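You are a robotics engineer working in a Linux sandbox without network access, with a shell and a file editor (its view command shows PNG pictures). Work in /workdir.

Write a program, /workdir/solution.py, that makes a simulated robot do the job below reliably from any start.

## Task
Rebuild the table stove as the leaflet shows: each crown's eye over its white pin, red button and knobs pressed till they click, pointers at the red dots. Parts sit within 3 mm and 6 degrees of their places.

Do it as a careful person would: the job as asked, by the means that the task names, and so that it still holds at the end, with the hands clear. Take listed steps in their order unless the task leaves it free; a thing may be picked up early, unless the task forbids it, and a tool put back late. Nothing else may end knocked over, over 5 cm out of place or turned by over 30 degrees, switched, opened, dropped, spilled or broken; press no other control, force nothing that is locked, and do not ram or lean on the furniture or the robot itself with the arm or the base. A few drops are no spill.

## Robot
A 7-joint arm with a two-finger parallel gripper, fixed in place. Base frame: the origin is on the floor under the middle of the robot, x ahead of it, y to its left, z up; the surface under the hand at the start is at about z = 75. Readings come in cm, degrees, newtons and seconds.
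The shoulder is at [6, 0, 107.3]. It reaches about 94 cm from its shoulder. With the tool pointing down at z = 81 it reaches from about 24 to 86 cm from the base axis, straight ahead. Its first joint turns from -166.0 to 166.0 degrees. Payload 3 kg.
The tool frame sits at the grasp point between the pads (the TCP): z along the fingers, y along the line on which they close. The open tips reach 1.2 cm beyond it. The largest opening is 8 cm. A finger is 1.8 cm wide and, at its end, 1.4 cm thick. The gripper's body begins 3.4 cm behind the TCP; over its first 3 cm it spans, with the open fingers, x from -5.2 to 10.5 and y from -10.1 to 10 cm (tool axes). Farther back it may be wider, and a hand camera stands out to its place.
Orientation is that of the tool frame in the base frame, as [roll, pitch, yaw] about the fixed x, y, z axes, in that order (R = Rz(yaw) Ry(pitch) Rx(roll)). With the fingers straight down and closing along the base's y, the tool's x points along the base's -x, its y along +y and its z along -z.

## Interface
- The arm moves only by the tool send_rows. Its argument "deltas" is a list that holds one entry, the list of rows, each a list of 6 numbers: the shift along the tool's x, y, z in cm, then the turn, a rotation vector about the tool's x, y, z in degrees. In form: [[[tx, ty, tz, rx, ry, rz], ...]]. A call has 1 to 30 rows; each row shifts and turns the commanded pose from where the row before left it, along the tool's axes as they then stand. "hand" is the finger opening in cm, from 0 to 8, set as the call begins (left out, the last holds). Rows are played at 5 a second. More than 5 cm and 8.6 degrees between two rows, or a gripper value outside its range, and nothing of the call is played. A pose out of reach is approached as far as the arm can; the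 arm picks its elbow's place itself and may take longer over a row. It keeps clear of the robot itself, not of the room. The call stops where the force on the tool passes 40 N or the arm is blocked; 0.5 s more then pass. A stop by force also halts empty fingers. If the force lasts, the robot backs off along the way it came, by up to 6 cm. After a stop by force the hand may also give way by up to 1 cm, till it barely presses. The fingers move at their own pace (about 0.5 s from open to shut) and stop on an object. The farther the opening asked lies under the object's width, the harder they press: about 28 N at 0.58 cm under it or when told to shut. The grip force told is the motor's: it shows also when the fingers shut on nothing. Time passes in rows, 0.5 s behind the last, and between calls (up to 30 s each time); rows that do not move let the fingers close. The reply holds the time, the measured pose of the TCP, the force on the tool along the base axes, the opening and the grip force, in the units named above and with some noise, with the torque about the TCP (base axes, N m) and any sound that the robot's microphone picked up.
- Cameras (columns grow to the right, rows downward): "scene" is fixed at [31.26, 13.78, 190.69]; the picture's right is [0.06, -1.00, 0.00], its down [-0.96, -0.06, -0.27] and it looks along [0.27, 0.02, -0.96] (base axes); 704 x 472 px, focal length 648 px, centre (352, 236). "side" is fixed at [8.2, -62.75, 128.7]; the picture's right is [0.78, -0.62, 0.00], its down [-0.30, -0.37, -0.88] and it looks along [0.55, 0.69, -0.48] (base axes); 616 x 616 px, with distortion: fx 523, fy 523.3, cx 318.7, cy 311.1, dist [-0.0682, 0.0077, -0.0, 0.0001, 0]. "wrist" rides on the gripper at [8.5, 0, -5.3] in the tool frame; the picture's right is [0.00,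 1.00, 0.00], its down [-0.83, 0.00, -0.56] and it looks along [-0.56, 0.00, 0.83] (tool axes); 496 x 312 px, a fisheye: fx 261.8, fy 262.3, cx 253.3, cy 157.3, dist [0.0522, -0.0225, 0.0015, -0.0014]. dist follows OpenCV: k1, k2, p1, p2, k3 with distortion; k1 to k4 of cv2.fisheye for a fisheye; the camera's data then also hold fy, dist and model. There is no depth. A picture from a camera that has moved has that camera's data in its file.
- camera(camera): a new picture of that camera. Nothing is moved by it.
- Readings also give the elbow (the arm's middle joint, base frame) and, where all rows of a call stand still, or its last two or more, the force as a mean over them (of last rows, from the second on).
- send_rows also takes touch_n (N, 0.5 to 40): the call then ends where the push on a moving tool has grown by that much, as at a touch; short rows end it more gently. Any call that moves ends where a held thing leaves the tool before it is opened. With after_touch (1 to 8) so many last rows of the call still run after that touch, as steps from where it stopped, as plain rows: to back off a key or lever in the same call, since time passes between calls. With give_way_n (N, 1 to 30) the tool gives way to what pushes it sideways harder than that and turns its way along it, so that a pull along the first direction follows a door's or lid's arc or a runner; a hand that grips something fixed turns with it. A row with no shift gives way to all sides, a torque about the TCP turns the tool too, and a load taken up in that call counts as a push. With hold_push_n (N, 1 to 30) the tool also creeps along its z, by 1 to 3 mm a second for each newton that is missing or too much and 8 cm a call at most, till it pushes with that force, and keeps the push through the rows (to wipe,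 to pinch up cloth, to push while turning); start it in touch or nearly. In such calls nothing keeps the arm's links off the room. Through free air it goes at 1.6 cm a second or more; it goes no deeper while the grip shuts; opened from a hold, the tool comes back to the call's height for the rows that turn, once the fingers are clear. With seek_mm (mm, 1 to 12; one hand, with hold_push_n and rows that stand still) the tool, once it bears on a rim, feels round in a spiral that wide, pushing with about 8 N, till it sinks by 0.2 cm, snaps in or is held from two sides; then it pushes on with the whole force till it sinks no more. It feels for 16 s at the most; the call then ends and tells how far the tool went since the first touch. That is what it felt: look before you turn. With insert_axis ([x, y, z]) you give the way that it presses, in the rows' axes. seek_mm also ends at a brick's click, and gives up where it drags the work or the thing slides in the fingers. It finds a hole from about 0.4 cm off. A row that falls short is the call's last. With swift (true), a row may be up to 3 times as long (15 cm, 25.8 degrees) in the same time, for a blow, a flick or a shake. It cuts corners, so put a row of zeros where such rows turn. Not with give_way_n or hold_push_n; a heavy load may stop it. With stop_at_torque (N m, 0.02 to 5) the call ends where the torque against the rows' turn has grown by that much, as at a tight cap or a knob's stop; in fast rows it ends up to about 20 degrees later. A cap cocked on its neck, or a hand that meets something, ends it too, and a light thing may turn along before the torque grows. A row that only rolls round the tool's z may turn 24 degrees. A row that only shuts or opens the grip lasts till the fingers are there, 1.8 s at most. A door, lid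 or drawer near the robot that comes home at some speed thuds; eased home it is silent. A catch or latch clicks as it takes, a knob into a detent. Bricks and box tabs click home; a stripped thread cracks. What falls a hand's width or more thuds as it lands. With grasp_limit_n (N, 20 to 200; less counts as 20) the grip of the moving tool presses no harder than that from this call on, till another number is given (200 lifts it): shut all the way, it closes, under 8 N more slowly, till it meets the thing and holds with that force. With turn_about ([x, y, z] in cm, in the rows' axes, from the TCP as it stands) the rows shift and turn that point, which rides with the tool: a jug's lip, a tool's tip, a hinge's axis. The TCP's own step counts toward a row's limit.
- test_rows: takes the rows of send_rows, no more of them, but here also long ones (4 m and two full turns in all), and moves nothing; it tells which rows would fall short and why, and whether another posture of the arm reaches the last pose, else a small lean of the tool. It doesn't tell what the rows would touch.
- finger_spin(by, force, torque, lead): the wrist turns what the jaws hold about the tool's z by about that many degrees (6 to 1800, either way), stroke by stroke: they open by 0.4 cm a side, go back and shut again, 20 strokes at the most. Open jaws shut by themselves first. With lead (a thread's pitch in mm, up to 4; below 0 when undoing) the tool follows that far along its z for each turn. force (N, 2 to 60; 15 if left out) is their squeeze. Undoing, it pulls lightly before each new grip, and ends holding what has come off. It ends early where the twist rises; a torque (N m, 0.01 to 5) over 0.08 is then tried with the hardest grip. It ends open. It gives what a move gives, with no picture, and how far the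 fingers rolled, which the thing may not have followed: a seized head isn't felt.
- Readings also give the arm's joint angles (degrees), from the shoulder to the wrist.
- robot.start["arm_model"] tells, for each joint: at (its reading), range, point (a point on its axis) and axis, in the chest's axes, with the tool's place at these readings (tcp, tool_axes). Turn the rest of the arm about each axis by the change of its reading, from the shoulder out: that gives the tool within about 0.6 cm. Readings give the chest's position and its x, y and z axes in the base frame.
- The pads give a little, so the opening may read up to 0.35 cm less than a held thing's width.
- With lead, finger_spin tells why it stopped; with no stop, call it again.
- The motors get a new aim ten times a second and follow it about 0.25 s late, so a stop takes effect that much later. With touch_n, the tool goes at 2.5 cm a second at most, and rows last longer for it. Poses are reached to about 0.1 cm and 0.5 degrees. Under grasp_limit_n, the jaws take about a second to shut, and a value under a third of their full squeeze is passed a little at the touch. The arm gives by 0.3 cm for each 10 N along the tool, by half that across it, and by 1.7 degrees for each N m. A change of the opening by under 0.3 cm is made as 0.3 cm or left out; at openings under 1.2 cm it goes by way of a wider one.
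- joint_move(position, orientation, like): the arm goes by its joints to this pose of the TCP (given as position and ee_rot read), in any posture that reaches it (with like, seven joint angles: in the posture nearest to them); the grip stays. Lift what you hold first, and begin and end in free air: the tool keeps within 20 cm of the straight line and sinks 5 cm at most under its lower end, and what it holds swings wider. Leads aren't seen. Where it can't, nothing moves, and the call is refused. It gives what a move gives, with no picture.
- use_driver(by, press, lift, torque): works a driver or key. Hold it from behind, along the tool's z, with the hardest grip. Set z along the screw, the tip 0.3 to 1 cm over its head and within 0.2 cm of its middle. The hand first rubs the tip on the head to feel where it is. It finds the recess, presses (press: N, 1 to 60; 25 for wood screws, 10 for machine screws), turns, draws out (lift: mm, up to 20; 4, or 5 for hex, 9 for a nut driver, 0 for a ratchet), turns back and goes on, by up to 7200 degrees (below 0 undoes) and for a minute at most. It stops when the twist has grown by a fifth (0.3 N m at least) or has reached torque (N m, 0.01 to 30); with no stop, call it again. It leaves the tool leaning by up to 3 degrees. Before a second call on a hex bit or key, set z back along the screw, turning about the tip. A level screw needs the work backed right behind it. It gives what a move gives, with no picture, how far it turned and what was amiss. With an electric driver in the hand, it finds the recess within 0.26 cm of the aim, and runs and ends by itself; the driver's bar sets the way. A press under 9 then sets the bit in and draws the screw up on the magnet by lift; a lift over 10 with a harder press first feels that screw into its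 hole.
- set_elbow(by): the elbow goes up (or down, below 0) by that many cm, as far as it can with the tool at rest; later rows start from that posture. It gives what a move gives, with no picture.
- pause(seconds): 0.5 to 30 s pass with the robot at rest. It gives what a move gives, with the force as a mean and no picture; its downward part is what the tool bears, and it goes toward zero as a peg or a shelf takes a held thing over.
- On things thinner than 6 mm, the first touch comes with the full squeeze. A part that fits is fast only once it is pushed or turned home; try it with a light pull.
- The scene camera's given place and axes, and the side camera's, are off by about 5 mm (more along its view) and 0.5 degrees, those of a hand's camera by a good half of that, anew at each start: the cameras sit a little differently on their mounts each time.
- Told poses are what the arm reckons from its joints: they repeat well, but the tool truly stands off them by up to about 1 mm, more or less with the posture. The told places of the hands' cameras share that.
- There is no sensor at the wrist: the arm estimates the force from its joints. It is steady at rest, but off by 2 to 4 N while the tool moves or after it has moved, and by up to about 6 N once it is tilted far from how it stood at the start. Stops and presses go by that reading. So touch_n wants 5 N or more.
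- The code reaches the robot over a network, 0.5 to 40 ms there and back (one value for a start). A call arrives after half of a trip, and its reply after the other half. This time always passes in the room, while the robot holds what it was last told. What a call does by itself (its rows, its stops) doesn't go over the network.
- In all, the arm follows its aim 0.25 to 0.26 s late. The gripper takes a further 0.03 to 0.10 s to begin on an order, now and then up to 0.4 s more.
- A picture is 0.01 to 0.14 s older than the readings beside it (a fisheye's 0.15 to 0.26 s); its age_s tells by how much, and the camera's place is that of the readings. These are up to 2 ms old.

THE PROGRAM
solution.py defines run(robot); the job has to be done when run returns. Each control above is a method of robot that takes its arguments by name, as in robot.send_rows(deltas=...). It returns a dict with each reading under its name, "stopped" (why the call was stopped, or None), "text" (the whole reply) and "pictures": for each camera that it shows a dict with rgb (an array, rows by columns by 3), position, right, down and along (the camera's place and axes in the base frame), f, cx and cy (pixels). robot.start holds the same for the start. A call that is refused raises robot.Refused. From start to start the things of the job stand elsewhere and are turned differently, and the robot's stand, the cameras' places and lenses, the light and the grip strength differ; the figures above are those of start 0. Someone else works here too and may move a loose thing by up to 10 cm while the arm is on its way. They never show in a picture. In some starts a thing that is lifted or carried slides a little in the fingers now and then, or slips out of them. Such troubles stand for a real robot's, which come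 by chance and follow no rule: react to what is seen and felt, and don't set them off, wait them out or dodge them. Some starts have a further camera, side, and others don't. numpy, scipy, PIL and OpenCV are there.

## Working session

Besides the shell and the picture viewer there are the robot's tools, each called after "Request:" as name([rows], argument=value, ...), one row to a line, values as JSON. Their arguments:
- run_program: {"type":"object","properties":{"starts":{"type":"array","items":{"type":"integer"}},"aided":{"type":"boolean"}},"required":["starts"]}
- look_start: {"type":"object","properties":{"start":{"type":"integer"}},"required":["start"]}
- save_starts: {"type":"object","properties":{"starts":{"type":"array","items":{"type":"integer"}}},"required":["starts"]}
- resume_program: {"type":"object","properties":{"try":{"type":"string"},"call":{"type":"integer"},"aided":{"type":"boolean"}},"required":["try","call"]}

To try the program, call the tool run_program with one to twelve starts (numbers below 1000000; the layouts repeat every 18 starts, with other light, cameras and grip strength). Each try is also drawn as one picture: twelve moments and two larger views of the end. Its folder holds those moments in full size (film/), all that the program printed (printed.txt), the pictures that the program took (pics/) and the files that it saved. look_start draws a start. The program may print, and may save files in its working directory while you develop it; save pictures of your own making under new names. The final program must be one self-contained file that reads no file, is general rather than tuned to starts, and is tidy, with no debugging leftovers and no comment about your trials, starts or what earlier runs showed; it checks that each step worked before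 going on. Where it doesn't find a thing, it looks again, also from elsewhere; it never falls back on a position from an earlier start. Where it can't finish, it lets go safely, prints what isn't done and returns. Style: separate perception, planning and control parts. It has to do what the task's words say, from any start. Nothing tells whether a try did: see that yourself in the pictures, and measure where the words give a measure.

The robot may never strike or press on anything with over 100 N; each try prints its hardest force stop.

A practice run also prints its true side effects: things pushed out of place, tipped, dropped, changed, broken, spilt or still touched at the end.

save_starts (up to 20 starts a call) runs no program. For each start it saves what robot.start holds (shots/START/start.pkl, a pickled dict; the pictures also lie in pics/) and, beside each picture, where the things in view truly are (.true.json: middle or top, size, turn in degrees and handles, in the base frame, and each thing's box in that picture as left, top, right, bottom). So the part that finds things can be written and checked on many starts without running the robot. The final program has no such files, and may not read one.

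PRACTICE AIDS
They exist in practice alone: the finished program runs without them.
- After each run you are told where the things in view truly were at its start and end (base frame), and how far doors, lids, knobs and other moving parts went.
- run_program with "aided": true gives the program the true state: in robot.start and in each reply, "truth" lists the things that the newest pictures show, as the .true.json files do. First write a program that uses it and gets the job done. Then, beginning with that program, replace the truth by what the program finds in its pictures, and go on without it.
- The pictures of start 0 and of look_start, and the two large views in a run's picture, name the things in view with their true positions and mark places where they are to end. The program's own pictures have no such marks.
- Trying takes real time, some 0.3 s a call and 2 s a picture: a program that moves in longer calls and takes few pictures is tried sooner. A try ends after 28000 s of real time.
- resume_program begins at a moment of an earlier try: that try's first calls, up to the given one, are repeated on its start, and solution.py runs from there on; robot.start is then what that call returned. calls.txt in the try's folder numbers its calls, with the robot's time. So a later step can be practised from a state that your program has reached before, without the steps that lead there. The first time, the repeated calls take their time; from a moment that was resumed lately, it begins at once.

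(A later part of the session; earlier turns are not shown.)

View /workdir/runs/053_start25/film.png

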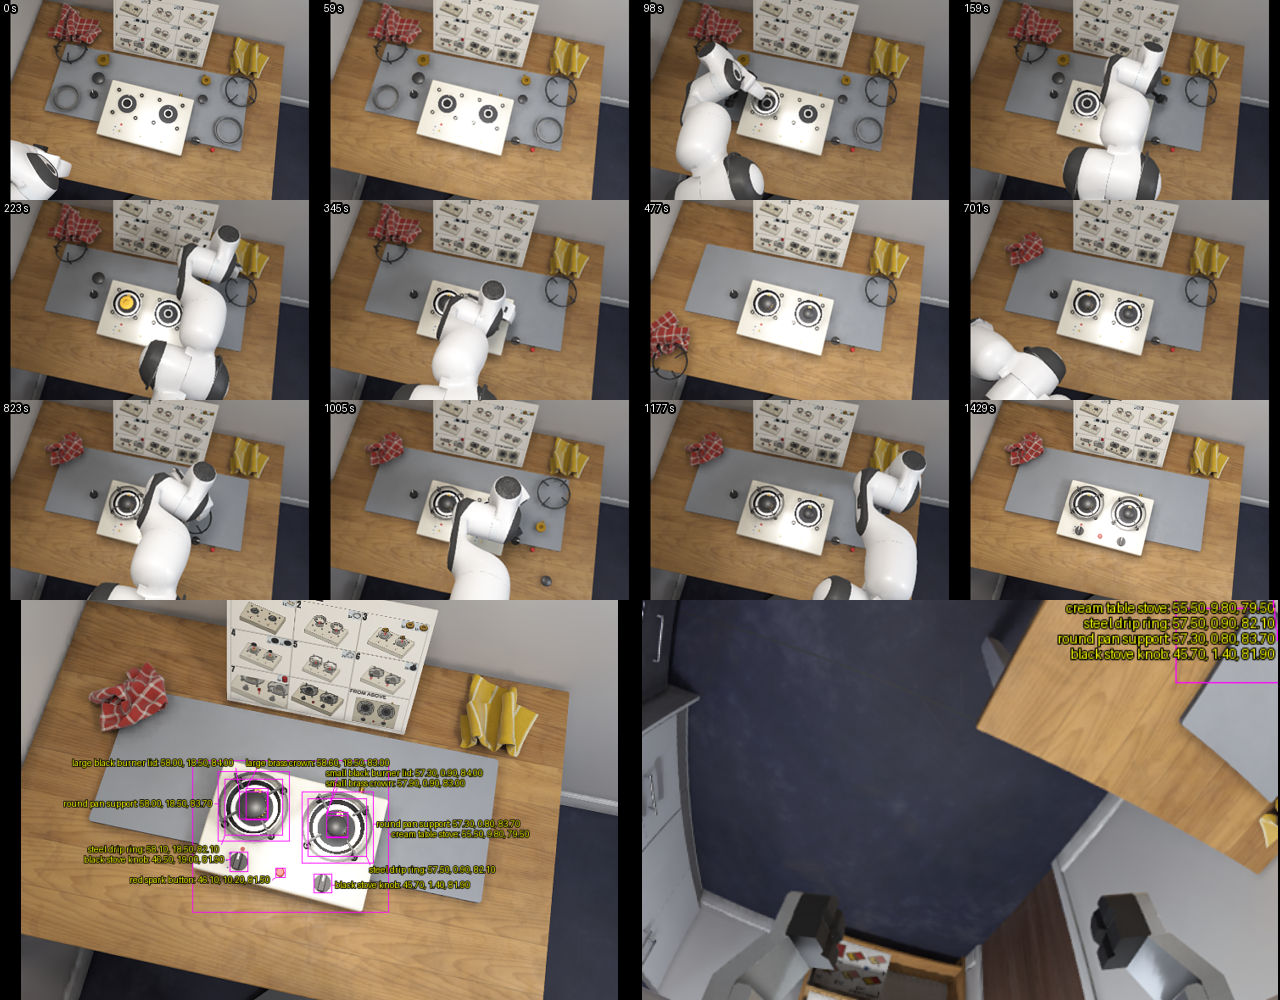

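```bash
cd /workdir && cat build.sh && wc -l src/* && cat src/0_head.py src/a_geometry.py src/b_models.py
```

```text
#!/bin/bash
cd /workdir
python - "$@" <<'P'
import glob,sys
parts=[open(f).read().strip('\n') for f in sorted(glob.glob('src/*.py'))]
if len(sys.argv)>1: parts.append(open('dev/tail.py').read())
open('solution.py','w').write('\n\n\n'.join(parts)+'\n')
P
python -c "
import time;t=time.time()
import solution;print('import',round(time.time()-t,1))"
    19 src/0_head.py
   285 src/a_geometry.py
   147 src/b_models.py
   253 src/c_camera.py
   448 src/d_perception.py
   450 src/e_planning.py
   154 src/f_control.py
   629 src/g_task.py
  2385 total
"""Rebuild the table stove in the leaflet's order.

The things are found by fitting edge models to the pictures of the scene camera
and the wrist camera.  Each part is taken with a grasp that also suits its seat,
measured in the hand, seated by touch and checked by sight.
"""

import collections
import copy
import functools
import itertools
import math
from typing import NamedTuple

import cv2
import numpy as np
from numpy.lib.stride_tricks import sliding_window_view
from scipy.ndimage import maximum_filter1d
from scipy.spatial.transform import Rotation
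# ============================================================================
# Geometry: rigid poses and solids (lengths in cm, poses as 4 x 4 matrices)
# ============================================================================

UP = np.array([0.0, 0.0, 1.0])


def pose(position=(0, 0, 0), rotation=None):
    T = np.eye(4)
    T[:3, 3] = position
    if rotation is not None:
        T[:3, :3] = rotation
    return T


def shift(x=0.0, y=0.0, z=0.0):
    return pose((x, y, z))


def turn(axis, degrees):
    """Rotation about the coordinate axis "x", "y" or "z"."""
    c, s = math.cos(math.radians(degrees)), math.sin(math.radians(degrees))
    i, j = {"x": (1, 2), "y": (2, 0), "z": (0, 1)}[axis]
    T = np.eye(4)
    T[i, i], T[i, j], T[j, i], T[j, j] = c, -s, s, c
    return T


def twist(vector):
    """Pose from a shift and a rotation vector in radians."""
    return pose(vector[:3], Rotation.from_rotvec(vector[3:]).as_matrix())


def untwist(T):
    return np.r_[T[:3, 3], Rotation.from_matrix(T[:3, :3]).as_rotvec()]


def rigid(T):
    """The pose without the rounding errors that long products gather."""
    return twist(untwist(T))


def inverse(T):
    return pose(-T[:3, :3].T @ T[:3, 3], T[:3, :3].T)


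def carry(T, points):
    return np.asarray(points) @ T[:3, :3].T + T[:3, 3]


def unit(v):
    return v / (np.linalg.norm(v, axis=-1, keepdims=True) + 1e-12)


def gap(A, B):
    """Distance (cm) and angle (degrees) between two poses."""
    d = untwist(inverse(A) @ B)
    return np.linalg.norm(d[:3]), math.degrees(np.linalg.norm(d[3:]))


def angle_between(a, b):
    return math.degrees(math.acos(np.clip(unit(a) @ unit(b), -1, 1)))


def lean_of(T):
    return angle_between(T[:3, 2], UP)


def yaw_of(T):
    return math.degrees(math.atan2(T[1, 0] - T[0, 1], T[0, 0] + T[1, 1]))


def wrap(degrees, period=360.0):
    return (degrees + period / 2) % period - period / 2


def blend(A, B, share):
    return A @ twist(untwist(inverse(A) @ B) * share)


def spread(length, step):
    """Evenly spaced shares of an interval, about one step apart."""
    n = max(1, int(length / step + 0.6))
    return (np.arange(n) + 0.5) / n


class Solid:
    """A piece of a model, placed by `frame`.

    `tone` tells whether its outline is darker (-1) or lighter (+1) than what
    lies behind it (0: either); `trust` weighs its edges in a fit.  `edges`
    gives rows of point, tangent, outward direction and an outline flag.
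    """

    def __init__(self, frame, tone, trust):
        self.frame = np.eye(4) if frame is None else frame
        self.back = inverse(self.frame)
        self.tone, self.trust = tone, trust

    def moved(self, T):
        solid = copy.copy(self)
        solid.frame, solid.back = T @ self.frame, inverse(T @ self.frame)
        return solid


class Lathe(Solid):
    """A turned solid; its (radius, height) profile runs counter-clockwise."""

    def __init__(self, profile, frame=None, tone=0, trust=1.0, creases=()):
        super().__init__(frame, tone, trust)
        self.start = np.array(profile, float)
        self.run = np.roll(self.start, -1, axis=0) - self.start
        self.normal = unit(self.run[:, ::-1] * [1, -1])
        self.creases = creases
        low, high = self.start[:, 1].min(), self.start[:, 1].max()
        self.middle = np.array([0, 0, (low + high) / 2])
        self.bound = math.hypot(self.start[:, 0].max(), (high - low) / 2)

    def edges(self, eye, step):
        rows = []
        for k, (r, z) in enumerate(self.start):
            if r > 0:
                rows.append(self._rim(k, r, z, eye, step))
            if abs(self.run[k, 1]) > 1e-6 and r + self.run[k, 0] / 2 > 0:
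                rows.append(self._limbs(k, eye, step))
        return np.vstack(rows)

    def _rim(self, k, r, z, eye, step):
        a = 2 * np.pi * spread(max(2 * np.pi * r, 10 * step), step)
        radial = np.c_[np.cos(a), np.sin(a), 0 * a]
        point = radial * r + UP * z
        n0, n1 = (radial * n[0] + UP * n[1] for n in (self.normal[k - 1], self.normal[k]))
        front0, front1 = (np.sum(n * (eye - point), axis=1) > 0 for n in (n0, n1))
        outline = front0 != front1
        keep = outline | (front0 & front1 & (k in self.creases))
        along = np.c_[-radial[:, 1], radial[:, 0], 0 * a]
        return np.c_[point, along, unit(n0 + n1), outline][keep]

    def _limbs(self, k, eye, step):
        (r, z), (nr, nz) = self.start[k], self.normal[k]
        cosine = (nr * r + nz * (z - eye[2])) / (nr * math.hypot(*eye[:2]) + 1e-9)
        length = np.linalg.norm(self.run[k])
        if abs(cosine) >= 1 or nr < 0 or length < step / 2:
            return np.empty((0, 10))
        rows, share = [], spread(length, step)[:, None]
        for side in (-1, 1):
            a = math.atan2(eye[1], eye[0]) + side * math.acos(cosine)
            radial = np.array([math.cos(a), math.sin(a), 0])
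            run = radial * self.run[k, 0] + UP * self.run[k, 1]
            rest = np.r_[unit(run), radial * nr + UP * nz, 1]
            rows.append(np.c_[radial * r + UP * z + share * run, np.tile(rest, (len(share), 1))])
        return np.vstack(rows)

    def hides(self, points, eye):
        """Which points the solid hides from the eye."""
        p, d = points[:, :, None], (eye - points)[:, :, None]
        (r0, z0), (dr, dz) = self.start.T, self.run.T
        dz = np.where(np.abs(dz) < 1e-4, 1e-4, dz)
        a, b = r0 + dr / dz * (p[:, 2] - z0), dr / dz * d[:, 2]
        qa = d[:, 0] ** 2 + d[:, 1] ** 2 - b * b
        qb = p[:, 0] * d[:, 0] + p[:, 1] * d[:, 1] - a * b
        square = qb * qb - qa * (p[:, 0] ** 2 + p[:, 1] ** 2 - a * a)
        root = np.sqrt(np.maximum(square, 0))
        hit = np.zeros(len(points), bool)
        for sign in (-1, 1):
            t = (sign * root - qb) / (qa + 1e-12)
            share = (p[:, 2] + t * d[:, 2] - z0) / dz
            hit |= ((square > 0) & (t > 0) & (t < 1) & (share >= 0) & (share <= 1)).any(axis=1)
        return hit

    def distance(self, points):
        """Signed distance of points from the surface."""
        q = np.c_[np.hypot(points[:, 0], points[:, 1]), points[:, 2]][:, None] - self.start
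        share = np.clip((q * self.run).sum(2) / (self.run ** 2).sum(1), 0, 1)
        far = np.linalg.norm(q - share[:, :, None] * self.run, axis=2)
        far[:, self.start[:, 0] + self.run[:, 0] / 2 <= 0] = np.inf
        rise = q[:, :, 1] / np.where(self.run[:, 1] == 0, 1e-12, self.run[:, 1])
        crossings = ((rise >= 0) & (rise < 1) & (q[:, :, 0] < rise * self.run[:, 0])).sum(1)
        return far.min(1) * np.where(crossings % 2, -1, 1)

    def skin(self, step):
        """Points spread over the surface."""
        rows = []
        for start, run in zip(self.start, self.run):
            count = math.ceil(np.linalg.norm(run) / step)
            for r, z in start + np.arange(count)[:, None] / count * run:
                a = 2 * np.pi * spread(2 * np.pi * r + step, step)
                rows.append(np.c_[r * np.cos(a), r * np.sin(a), z + 0 * a])
        return np.vstack(rows)


class Box(Solid):
    """A box between two corners of its frame."""

    def __init__(self, low, high, frame=None, tone=0, trust=1.0, creases=False):
        super().__init__(frame, tone, trust)
        self.middle = (np.array(high, float) + low) / 2
        self.half = np.abs(np.array(high, float) - low) / 2
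        self.bound = np.linalg.norm(self.half)
        self.creases = creases

    def edges(self, eye, step):
        rows, axes = [np.empty((0, 10))], np.eye(3)
        for k, si, sj in itertools.product(range(3), (-1, 1), (-1, 1)):
            i, j = (k + 1) % 3, (k + 2) % 3
            out = si * axes[i] + sj * axes[j]
            centre = self.middle + out * self.half
            front_i, front_j = si * (eye - centre)[i] > 0, sj * (eye - centre)[j] > 0
            outline = front_i != front_j
            if (outline or (front_i and self.creases)) and self.half[k] > step / 4:
                offset = (2 * spread(2 * self.half[k], step) - 1)[:, None] * self.half[k]
                rest = np.r_[axes[k], unit(out), outline]
                rows.append(np.c_[centre + offset * axes[k], np.tile(rest, (len(offset), 1))])
        return np.vstack(rows)

    def hides(self, points, eye):
        d = eye - points
        d[np.abs(d) < 1e-9] = 1e-9
        t0, t1 = (self.middle - self.half - points) / d, (self.middle + self.half - points) / d
        enter, leave = np.minimum(t0, t1).max(1), np.maximum(t0, t1).min(1)
        return (enter < leave) & (leave > 0) & (enter < 1)

    def distance(self, points):
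        q = np.abs(points - self.middle) - self.half

    def skin(self, step):
        ticks = [np.linspace(-1, 1, math.ceil(2 * h / step) + 1) for h in self.half]
        grid = np.stack(np.meshgrid(*ticks), -1).reshape(-1, 3)
        return self.middle + grid[np.abs(grid).max(1) > 0.999] * self.half


def disc(radius, low, high, **look):
    return Lathe([(0, low), (radius, low), (radius, high), (0, high)], **look)


def tube(inner, outer, low, high, **look):
    return Lathe([(inner, low), (outer, low), (outer, high), (inner, high)], **look)


class Model:
    """Solids that move as one."""

    def __init__(self, solids):
        self.solids = solids
        self.centres = np.array([carry(s.frame, s.middle) for s in solids])
        self.bounds = np.array([s.bound for s in solids])
        self.bound = (np.linalg.norm(self.centres, axis=1) + self.bounds).max()

    def edges(self, eye, step):
        """Edge samples facing the eye: point, tangent, outward, tone, trust."""
        rows = []
        for s in self.solids:
            if s.trust > 0:
                e, R = s.edges(carry(s.back, eye), step), s.frame[:3, :3]
                rows.append(np.c_[carry(s.frame, e[:, :3]), e[:, 3:6] @ R.T, e[:, 6:9] @ R.T,
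                                  e[:, 9] * s.tone, s.trust * (0.5 + 0.5 * e[:, 9])])
        return np.vstack(rows)

    def hides(self, points, eye):
        hidden = np.zeros(len(points), bool)
        rays, offsets = unit(points - eye), self.centres - eye
        aside = (offsets ** 2).sum(1) - (rays @ offsets.T) ** 2
        for s, near in zip(self.solids, (aside < self.bounds ** 2).T):
            near = near & ~hidden
            if near.any():
                hidden[near] = s.hides(carry(s.back, points[near]), carry(s.back, eye))
        return hidden

    def distance(self, points, limit):
        """Distance of each point from the model, up to a limit."""
        least = np.full(len(points), float(limit))
        for s, centre in zip(self.solids, self.centres):
            near = ((points - centre) ** 2).sum(1) < (s.bound + limit) ** 2
            if near.any():
                least[near] = np.minimum(least[near], s.distance(carry(s.back, points[near])))
        return least

    def skin(self, step):
        return np.vstack([carry(s.frame, s.skin(step)) for s in self.solids])


@functools.cache
def cloud_of(model, step):
    return model.skin(step)
# ============================================================================
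# Models: the stove, its parts, the things around it and the hand
# ============================================================================
# The stove's frame lies in the middle of its top, y towards the burners.  A
# part's frame lies in the middle of its foot, y towards its eye or pointer.

TABLE_LEVEL = 75.0
STOVE_HALF, STOVE_HEIGHT = np.array([18.0, 12.0]), 5.55
BOARD_HALF, BOARD_HEIGHT = np.array([43.0, 16.5]), 1.2
LARGE_BURNER, SMALL_BURNER = shift(-8.8, 3.3), shift(8.8, 3.3)
KNOB_SPINDLES, BUTTON_SPINDLE = (shift(-8.8, -8.4), shift(8.8, -8.4)), shift(0, -8.4)
QUARTERS = [turn("z", angle) for angle in (45, 135, 225, 315)]


def burner(frame, cup, bore, pin):
    cup_profile = [(bore, 0.4), (cup, 0.4), (cup, 1.4), (bore, 1.4)]
    return [disc(3.9, 0, 0.4, frame=frame, tone=-1),
            Lathe(cup_profile, frame, trust=0.6, creases=(2, 3)),
            disc(0.22, 0.4, 2.0, frame=frame @ shift(y=pin), trust=0.6),
            *(tube(0.475, 0.8, 0, 0.7, frame=frame @ q @ shift(7), tone=-1) for q in QUARTERS)]


def spindle(frame, height):
    return Lathe([(0, 0), (0.3, 0), (0.3, height - 0.1), (0.2, height), (0, height)], frame, tone=-1)


def dial(frame):
    dots = ((90, 2.75, 0.46), (150, 2.55, 0.27), (185, 2.55, 0.2), (220, 2.55, 0.155))
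    return [spindle(frame, 1.4),
            *(disc(r, 0, 0.02, frame=frame @ turn("z", a) @ shift(d), tone=-1) for a, d, r in dots)]


def slab(half, low, high, **look):
    return Box((*-half, low), (*half, high), **look)


FITTINGS = Model([*burner(LARGE_BURNER, 2.2, 1.6, 3.3), *burner(SMALL_BURNER, 1.8, 1.21, 2.6),
                  *dial(KNOB_SPINDLES[0]), *dial(KNOB_SPINDLES[1]), spindle(BUTTON_SPINDLE, 1.0)])
STOVE_BODY = Model([slab(STOVE_HALF, -STOVE_HEIGHT, 0), Box((10.3, 12, -4), (11.7, 13.8, -1.6), trust=0)])
STOVE_SKETCH = Model([*FITTINGS.solids, slab(STOVE_HALF, -0.4, -0.1)])
BOARD = Model([slab(BOARD_HALF, -BOARD_HEIGHT, 0)])
TABLE = Model([Box((-200, -200, 0), (200, 200, TABLE_LEVEL))])
TABLE_MIDDLE = Model([Box((-58, -37, -20), (58, 37, -BOARD_HEIGHT))])  # in the board's frame
TABLE_EDGE = Model([Box((-12, 0, -0.02), (12, 0.02, 0))])
LEAFLET = Model([Box((-21, 0, -0.2), (21, 31, 0), turn("x", 62))])


def ring_solids():
    profile = [(4.07, 0), (5.15, 0), (5.965, 1.55), (5.71, 1.55), (4.93, 0.25), (4.07, 0.25)]
    return [Lathe(profile, creases=(2, 3, 4, 5))]


def crown_solids(radius, spigot, hole, eye):
    profile = [(0, 0), (spigot, 0), (spigot, 0.9), (radius, 0.9), (radius, 1.3), (radius - 0.025, 2.1),
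               (hole, 2.1), (hole, 1.3), (0, 1.3)]
    return [Lathe(profile, creases=(6,)), tube(0.34, 0.66, 0.88, 1.3, frame=shift(y=eye), trust=2.0)]


def lid_solids(radius, spigot):
    profile = [(0, 0), (spigot, 0), (spigot, 0.7), (radius, 0.7), (radius, 1.39), (radius - 0.5, 1.48), (0, 1.5)]
    return [Lathe(profile)]


def support_solids():
    posts = [disc(0.345, 0, 4.62, frame=q @ shift(7.02), tone=-1) for q in QUARTERS]
    arms = [Box((3.65, -0.23, 3.95), (7, 0.23, 4.56), q, tone=-1) for q in QUARTERS]
    return [tube(6.75, 7.25, 1.7, 2.34, tone=-1), *posts, *arms]


def knob_solids():
    return [disc(1.8, 0, 0.8, tone=-1),
            Box((-0.6, -1.7, 0.8), (0.6, 1.7, 1.5), tone=-1, trust=0.3),
            Box((-0.55, -1.68, 1.5), (0.55, 1.68, 2.5), tone=-1),
            Box((-0.18, 0.3, 2.53), (0.18, 1.55, 2.55), tone=1, trust=3.0)]


def button_solids():
    profile = [(0.38, 0), (0.895, 0), (0.895, 1.62), (0.7, 1.8), (0, 1.8), (0, 1.0), (0.3, 1.0), (0.3, 0.1)]
    return [Lathe(profile, creases=(0,))]


def is_neutral(r, g, b):
    return np.abs(r - b) < 0.2 * (r + b) + 6


def is_brass(r, g, b):
    return (g - b > 0.36 * (g + b)) & (r - g < 0.27 * (r + g)) & (r > g)


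def is_red(r, g, b):
    return r - g > 0.29 * (r + g)


class Kind:
    """A kind of part: a round core, marks that show its turn, and after how many degrees these repeat."""

    def __init__(self, name, solids, hue, period=0):
        self.name, self.hue, self.period = name, hue, period
        self.model, self.core = Model(solids), Model(solids[:1])
        self.marks = Model(solids[1:]) if period else None
        self.cloud = self.model.skin(0.35)
        self.middle = self.core.centres[0]
        self.radius = np.hypot(*self.core.skin(1).T[:2]).max()
        self.wide = self.radius > 5


RING = Kind("drip ring", ring_solids(), is_neutral)
LARGE_CROWN = Kind("large crown", crown_solids(2.8, 1.47, 1.25, 3.3), is_brass, 360)
SMALL_CROWN = Kind("small crown", crown_solids(2.1, 1.07, 0.86, 2.6), is_brass, 360)
LARGE_LID = Kind("large lid", lid_solids(2.79, 1.15), is_neutral)
SMALL_LID = Kind("small lid", lid_solids(2.09, 0.77), is_neutral)
SUPPORT = Kind("pan support", support_solids(), is_neutral, 90)
KNOB = Kind("knob", knob_solids(), is_neutral, 360)
BUTTON = Kind("red button", button_solids(), is_red)

LEAFLET_STEPS = [
    ("left drip ring", RING, LARGE_BURNER), ("right drip ring", RING, SMALL_BURNER),
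    ("large crown", LARGE_CROWN, LARGE_BURNER @ shift(z=0.45)),
    ("small crown", SMALL_CROWN, SMALL_BURNER @ shift(z=0.45)),
    ("large lid", LARGE_LID, LARGE_BURNER @ shift(z=1.78)),
    ("small lid", SMALL_LID, SMALL_BURNER @ shift(z=1.78)),
    ("left pan support", SUPPORT, LARGE_BURNER), ("right pan support", SUPPORT, SMALL_BURNER),
    ("left knob", KNOB, KNOB_SPINDLES[0]), ("right knob", KNOB, KNOB_SPINDLES[1]),
    ("red button", BUTTON, BUTTON_SPINDLE)]


@functools.cache
def fingers(opening):
    sides = [(s * opening / 2, s) for s in (-1, 1)]
    return Model([*(Box((-0.9, y, -0.6), (0.9, y + 1.4 * s, 1.2)) for y, s in sides),
                  *(Box((-1.05, y + 0.8 * s, -3.4), (1.05, y + 2.65 * s, -0.6)) for y, s in sides)])


def finger_shadow(opening):
    """The fingers with a margin, for masking them out of pictures."""
    sides = [(s * opening / 2, s) for s in (-1, 1)]
    return Model([*(Box((-1.0, y - 0.1 * s, -1.2), (1.0, y + 1.55 * s, 1.3)) for y, s in sides),
                  *(Box((-1.2, y + 0.3 * s, -4.0), (1.2, y + 2.9 * s, -0.8)) for y, s in sides)])


PALM = Model([Box((-2.05, -10.2, -6.5), (2.05, 10.2, -3.4)),
              Box((-2.5, -10.3, -13.5), (2.5, 10.3, -6.5)),
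              Box((-5.2, -1.5, -8.3), (-2.5, 1.5, -4.6)),
              Box((-1.4, -1.4, -2.7), (1.4, 1.4, 0.2), shift(8.6, 0, -5.45) @ turn("y", -34.3)),
              Box((2.5, -0.6, -9.8), (9, 0.6, -6.5)),
              Box((-3.7, -9.5, -14.5), (3.7, 0, -10.3)),
              disc(4.7, -30, -10.3)])
```

```bash
cd /workdir && cat src/c_camera.py
```

```text
# ============================================================================
# Perception: pictures, and fitting a model's edges to them
# ============================================================================

GAMMA = 2.2
EDGE_NOISE = 0.6
FINE = (5, 3.5, 2.5, 2, 1.5)  # pixels within which edges are sought, round by round
COARSE, SWEEPING = (6, 5, 4, 3, 2, 1.5), (14, 10, 7, *FINE)
GREY_AND_HUES = np.array([[1 / 3, 0.6, 0.35], [1 / 3, 0.0, -0.7], [1 / 3, -0.6, 0.35]], np.float32)


class View:
    """A picture, the camera that took it, and what is known to block it."""

    def __init__(self, picture, correction=None):
        self.rgb = np.asarray(picture["rgb"], np.float32)
        self.told = pose(picture["position"],
                         Rotation.from_matrix(np.column_stack(
                             [picture["right"], picture["down"], picture["along"]])).as_matrix())
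        self.place(self.told if correction is None else self.told @ correction)
        self.focal = np.array([picture["f"], picture.get("fy", picture["f"])])
        self.centre = np.array([picture["cx"], picture["cy"]]) - 0.5
        self.fisheye = picture.get("model") == "fisheye"
        dist = np.r_[picture.get("dist", []), np.zeros(5)]
        self.radial = dist[:4] if self.fisheye else np.r_[dist[[0, 1, 4]], 0]
        self.blockers, self.fields = [], {}
        self.signal = cv2.GaussianBlur((self.rgb / 255) ** GAMMA, (0, 0), 0.7) @ GREY_AND_HUES
        grey = cv2.GaussianBlur(self.rgb.mean(2), (0, 0), 0.7)
        self.grain = float(np.median(np.abs(np.diff(grey, axis=1)))) + 0.15

    def place(self, frame):
        self.frame, self.back, self.eye = frame, inverse(frame), frame[:3, 3]

    def behind(self, bodies):
        """The same view with further bodies, as (model, pose), in the way."""
        view = copy.copy(self)
        view.blockers = [*self.blockers, *bodies]
        return view

    def distortion(self, radius):
        s, k = radius * radius, self.radial
        return 1 + s * (k[0] + s * (k[1] + s * (k[2] + s * k[3])))

    def project(self, points):
        p = carry(self.back, points)
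        aside = np.hypot(p[..., 0], p[..., 1]) + 1e-9
        angle = np.arctan2(aside, p[..., 2])
        radius = np.minimum(angle, 1.5) if self.fisheye else np.tan(np.minimum(angle, 0.96))
        return p[..., :2] * (radius * self.distortion(radius) / aside)[..., None] * self.focal + self.centre

    def at_level(self, pixels, level):
        """The points at a height that the pixels show."""
        offset = (np.asarray(pixels) - self.centre) / self.focal
        radius = seen = np.linalg.norm(offset, axis=-1, keepdims=True)
        for _ in range(6):
            radius = seen / self.distortion(radius)
        angle = radius if self.fisheye else np.arctan(radius)
        rays = np.concatenate([unit(offset) * np.sin(angle), np.cos(angle)], axis=-1) @ self.frame[:3, :3].T
        return self.eye + rays * (level - self.eye[2]) / np.minimum(rays[..., 2:], -0.05)

    def contains(self, pixels, margin=4):
        size = np.array(self.rgb.shape[1::-1])
        return ((pixels > margin) & (pixels < size - 1 - margin)).all(axis=-1)

    def pick(self, image, points):
        """The values of an image, as large as the picture, where the points appear."""
        columns, rows = np.round(self.project(points)).astype(int).T
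        return image[rows, columns]

    def sees(self, points):
        seen = self.contains(self.project(points))
        for model, T in self.blockers:
            if seen.any():
                back = inverse(T)
                seen[seen] = ~model.hides(carry(back, points[seen]), carry(back, self.eye))
        return seen

    def pixel_size(self, point):
        return np.linalg.norm(point - self.eye) / self.focal[0]

    def brush(self, size):
        """A round kernel that is about `size` cm wide on the table in the middle of the picture."""
        width = 2 * max(1, round(size / 2 / self.pixel_size(self.at_level(self.centre, TABLE_LEVEL)))) + 1
        return cv2.getStructuringElement(cv2.MORPH_ELLIPSE, (width, width))

    def field(self, stride):
        """Edge directions at every stride-th pixel, as complex numbers of doubled angle."""
        if stride not in self.fields:
            image = cv2.GaussianBlur(self.rgb, (0, 0), 0.6 * stride)[::stride, ::stride] @ GREY_AND_HUES
            gx, gy = (cv2.Sobel(image, cv2.CV_32F, dx, 1 - dx) / 8 for dx in (1, 0))
            z = ((gx + 1j * gy) ** 2).sum(2)
            z /= np.abs(z) + (2.0 + self.grain / stride) ** 2
            self.fields[stride] = cv2.GaussianBlur(z.real, (0, 0), 0.6) + 1j * cv2.GaussianBlur(z.imag, (0, 0), 0.6)
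        return self.fields[stride]


def sample(image, pixels):
    pixels = np.asarray(pixels, np.float32)
    return cv2.remap(image, pixels, None, cv2.INTER_CUBIC, borderMode=cv2.BORDER_REPLICATE)


class Outline:
    """The edges that a model at pose T shows in a view."""

    def __init__(self, model, T, view, spacing=2.5):
        eye = carry(inverse(T), view.eye)
        e = model.edges(eye, spacing * view.pixel_size(T[:3, 3]))
        lifted = e[:, :3] + 0.02 * e[:, 6:9] + 0.03 * unit(eye - e[:, :3])
        seen = ~model.hides(lifted, eye)
        self.whole = max(1.0, e[seen, 10].sum())
        seen[seen] = view.sees(carry(T, lifted[seen]))
        self.view, e = view, e[seen]
        self.points, self.tone, self.trust = e[:, :3], e[:, 9], e[:, 10]
        pixels = self.pixels(T)
        along, out = (view.project(carry(T, self.points + 0.01 * e[:, k:k + 3])) - pixels for k in (3, 6))
        self.normal = unit(along[:, ::-1] * [1, -1])
        self.normal *= np.where((self.normal * out).sum(1) < 0, -1, 1)[:, None]
        self.merit, self.target = np.zeros(len(e)), pixels
        self.links = [(np.linalg.norm(pixels[k:] - pixels[:-k], axis=1) < (k + 0.6) * spacing)
                      & ((self.normal[k:] * self.normal[:-k]).sum(1) > 0.96) for k in (1, 2)]

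    def pool(self, values):
        """Average each sample's values with those of its neighbours along the edge."""
        total, count = values.copy(), np.ones(len(values))
        for k, linked in enumerate(self.links, 1):
            total[k:][linked] += values[:-k][linked]
            total[:-k][linked] += values[k:][linked]
            count[k:] += linked
            count[:-k] += linked
        return total / count[:, None, None], count[:, None]

    def pixels(self, T):
        return self.view.project(carry(T, self.points))

    def search(self, T, reach):
        """Find the picture's edge across each sample, up to `reach` pixels away."""
        if len(self.points) == 0:
            return self
        offsets = np.arange(-reach - 1.5, reach + 1.51, 0.5)
        pixels, along = self.pixels(T), self.normal[:, ::-1] * [1, -1]
        line = pixels[:, None] + offsets[:, None] * self.normal[:, None]
        left, mid, right = (sample(self.view.signal, line + s * along[:, None]) for s in (-1, 0, 1))
        (profile, count), (across, _) = self.pool((left + mid + right) / 3), self.pool(left - right)
        slope = profile[:, 2:] - profile[:, :-2]
        size = np.linalg.norm(slope, axis=2)
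        skew = np.linalg.norm(across, axis=2)[:, 1:-1] / 2
        level = np.maximum(profile[:, 1:-1, 0], 0.002)
        grey = 255 * level ** (1 / GAMMA)
        contrast = size * grey / (GAMMA * level) / (2 * self.view.grain / np.sqrt(count) + 0.012 * grey)
        merit = contrast ** 2 / (1 + contrast ** 2) * size ** 2 / (size ** 2 + 4 * skew ** 2 + 1e-6)
        merit *= np.where(slope[:, :, 0] * self.tone[:, None] > 0.3 * size, 0.15, 1.0)
        before, at, after = size[:, :-2], size[:, 1:-1], size[:, 2:]
        merit = merit[:, 1:-1] * ((at >= before) & (at > after))
        where = offsets[2:-2] + 0.25 * (before - after) / np.minimum(before - 2 * at + after, -1e-6)
        best = np.argmax(merit * contrast[:, 1:-1] ** 0.3 * np.exp(-(offsets[2:-2] / reach) ** 2), axis=1)
        rows = np.arange(len(best))
        self.merit = merit[rows, best]
        self.target = pixels + np.where(self.merit > 0, where[rows, best], 0)[:, None] * self.normal
        return self

    def misses(self, T):
        return ((self.target - self.pixels(T)) * self.normal).sum(1)

    def slopes(self, T, about):
        """Change of each sample's place across its edge with a twist in the model's frame `about`."""
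        pixels = self.pixels(T)
        by_shift = np.column_stack([
            ((self.view.project(carry(T, self.points + 0.01 * axis)) - pixels) * self.normal).sum(1)
            for axis in about[:3, :3].T]) / 0.01
        return np.c_[by_shift, np.cross(carry(inverse(about), self.points), by_shift)]

    def weights(self, misses, reach):
        return self.trust * self.merit / (1 + (misses / max(0.6 * reach, 0.8)) ** 2) ** 2 / EDGE_NOISE ** 2

    def agreement(self, T):
        return (self.trust * self.merit * np.exp(-(self.misses(T) / 1.0) ** 2)).sum()


class Fit(NamedTuple):
    pose: np.ndarray
    score: float


def by_score(fits):
    return sorted(fits, key=lambda f: -f.score)


def leeway(x, y, z, roll, pitch, yaw):
    """Standard deviations of a pose, in cm and degrees."""
    return np.r_[x, y, z, np.radians([roll, pitch, yaw])]


def rate(model, T, views, least=0.35):
    """Share of the model's visible edges that the pictures confirm."""
    outlines = [Outline(model, T, view).search(T, 1.5) for view in views]
    seen = max(sum(o.trust.sum() for o in outlines), least * min(o.whole for o in outlines))
    return sum(o.agreement(T) for o in outlines) / seen


def share_in_sight(model, T, views):
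    """The largest share of a model's edges that one of the views could show."""
    return max(o.trust.sum() / o.whole for o in (Outline(model, T, view) for view in views))


def fit(model, guess, views, slack, about=np.eye(4), reaches=FINE, least=0.35):
    """Move the model, within `slack` of the guess, till its edges lie on those of the pictures."""
    guess, about = rigid(guess), rigid(about)
    T, back = guess, inverse(about)
    for reach in reaches:
        outlines = [Outline(model, T, view).search(T, reach) for view in views]
        slopes = np.vstack([o.slopes(T, about) for o in outlines])
        for _ in range(2):
            misses = [o.misses(T) for o in outlines]
            weighted = slopes.T * np.concatenate([o.weights(m, reach) for o, m in zip(outlines, misses)])
            strain = untwist(back @ inverse(guess) @ T @ about) / slack ** 2
            pull = weighted @ np.concatenate(misses) - strain
            T = T @ about @ twist(np.linalg.solve(weighted @ slopes + np.diag(slack ** -2.0), pull)) @ back
    return Fit(T, rate(model, T, views, least))


def match(model, T, view, span, stride=1, peaks=1):
    """Slide the model's outline up to `span` cm over the picture; list the best places."""
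    outline = Outline(model, T, view, 2.5 * stride)
    if len(outline.points) == 0:
        return [Fit(T, 0.0)]
    reach = math.ceil(span / view.pixel_size(T[:3, 3]) / stride)
    windows = sliding_window_view(np.pad(view.field(stride), reach + 1), (2 * reach + 1,) * 2)
    columns, rows = np.round(outline.pixels(T) / stride).astype(int).T + 1
    weights = outline.trust * (outline.normal @ [1, -1j]) ** 2 / max(outline.trust.sum(), 0.6 * outline.whole)
    scores = np.tensordot(weights.astype(np.complex64), windows[rows, columns], 1).real.copy()
    rows, columns = np.nonzero(scores >= cv2.dilate(scores, np.ones((9, 9))))
    best = np.argsort(-scores[rows, columns])[:peaks]
    places = view.at_level(view.project(T[:3, 3]) + (np.c_[columns, rows][best] - reach) * stride, T[2, 3])
    return [Fit(pose(place, T[:3, :3]), float(score)) for place, score in zip(places, scores[rows, columns][best])]


def triangulate(matches, views):
    """The point nearest to each view's line of sight to its match."""
    normal, pull = np.zeros((3, 3)), np.zeros(3)
    for (T, score), view in zip(matches, views):
        ray = unit(T[:3, 3] - view.eye)
        across = (np.eye(3) - np.outer(ray, ray) + 0.05 * np.outer(UP, UP)) * max(score, 0.01) ** 2
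        normal, pull = normal + across, pull + across @ T[:3, 3]
    return np.linalg.solve(normal, pull)


def best_fits(model, guesses, views, span, slack, stride=1, keep=4, **options):
    """Match each guess, fit the most promising ones and return them, the best first."""
    matched = []
    for guess in guesses:
        matches = [match(model, guess, view, span, stride)[0] for view in views]
        matched.append(Fit(pose(triangulate(matches, views), guess[:3, :3]), sum(m.score for m in matches)))
    return by_score(fit(model, T, views, slack, **options) for T, _ in by_score(matched)[:keep])
```

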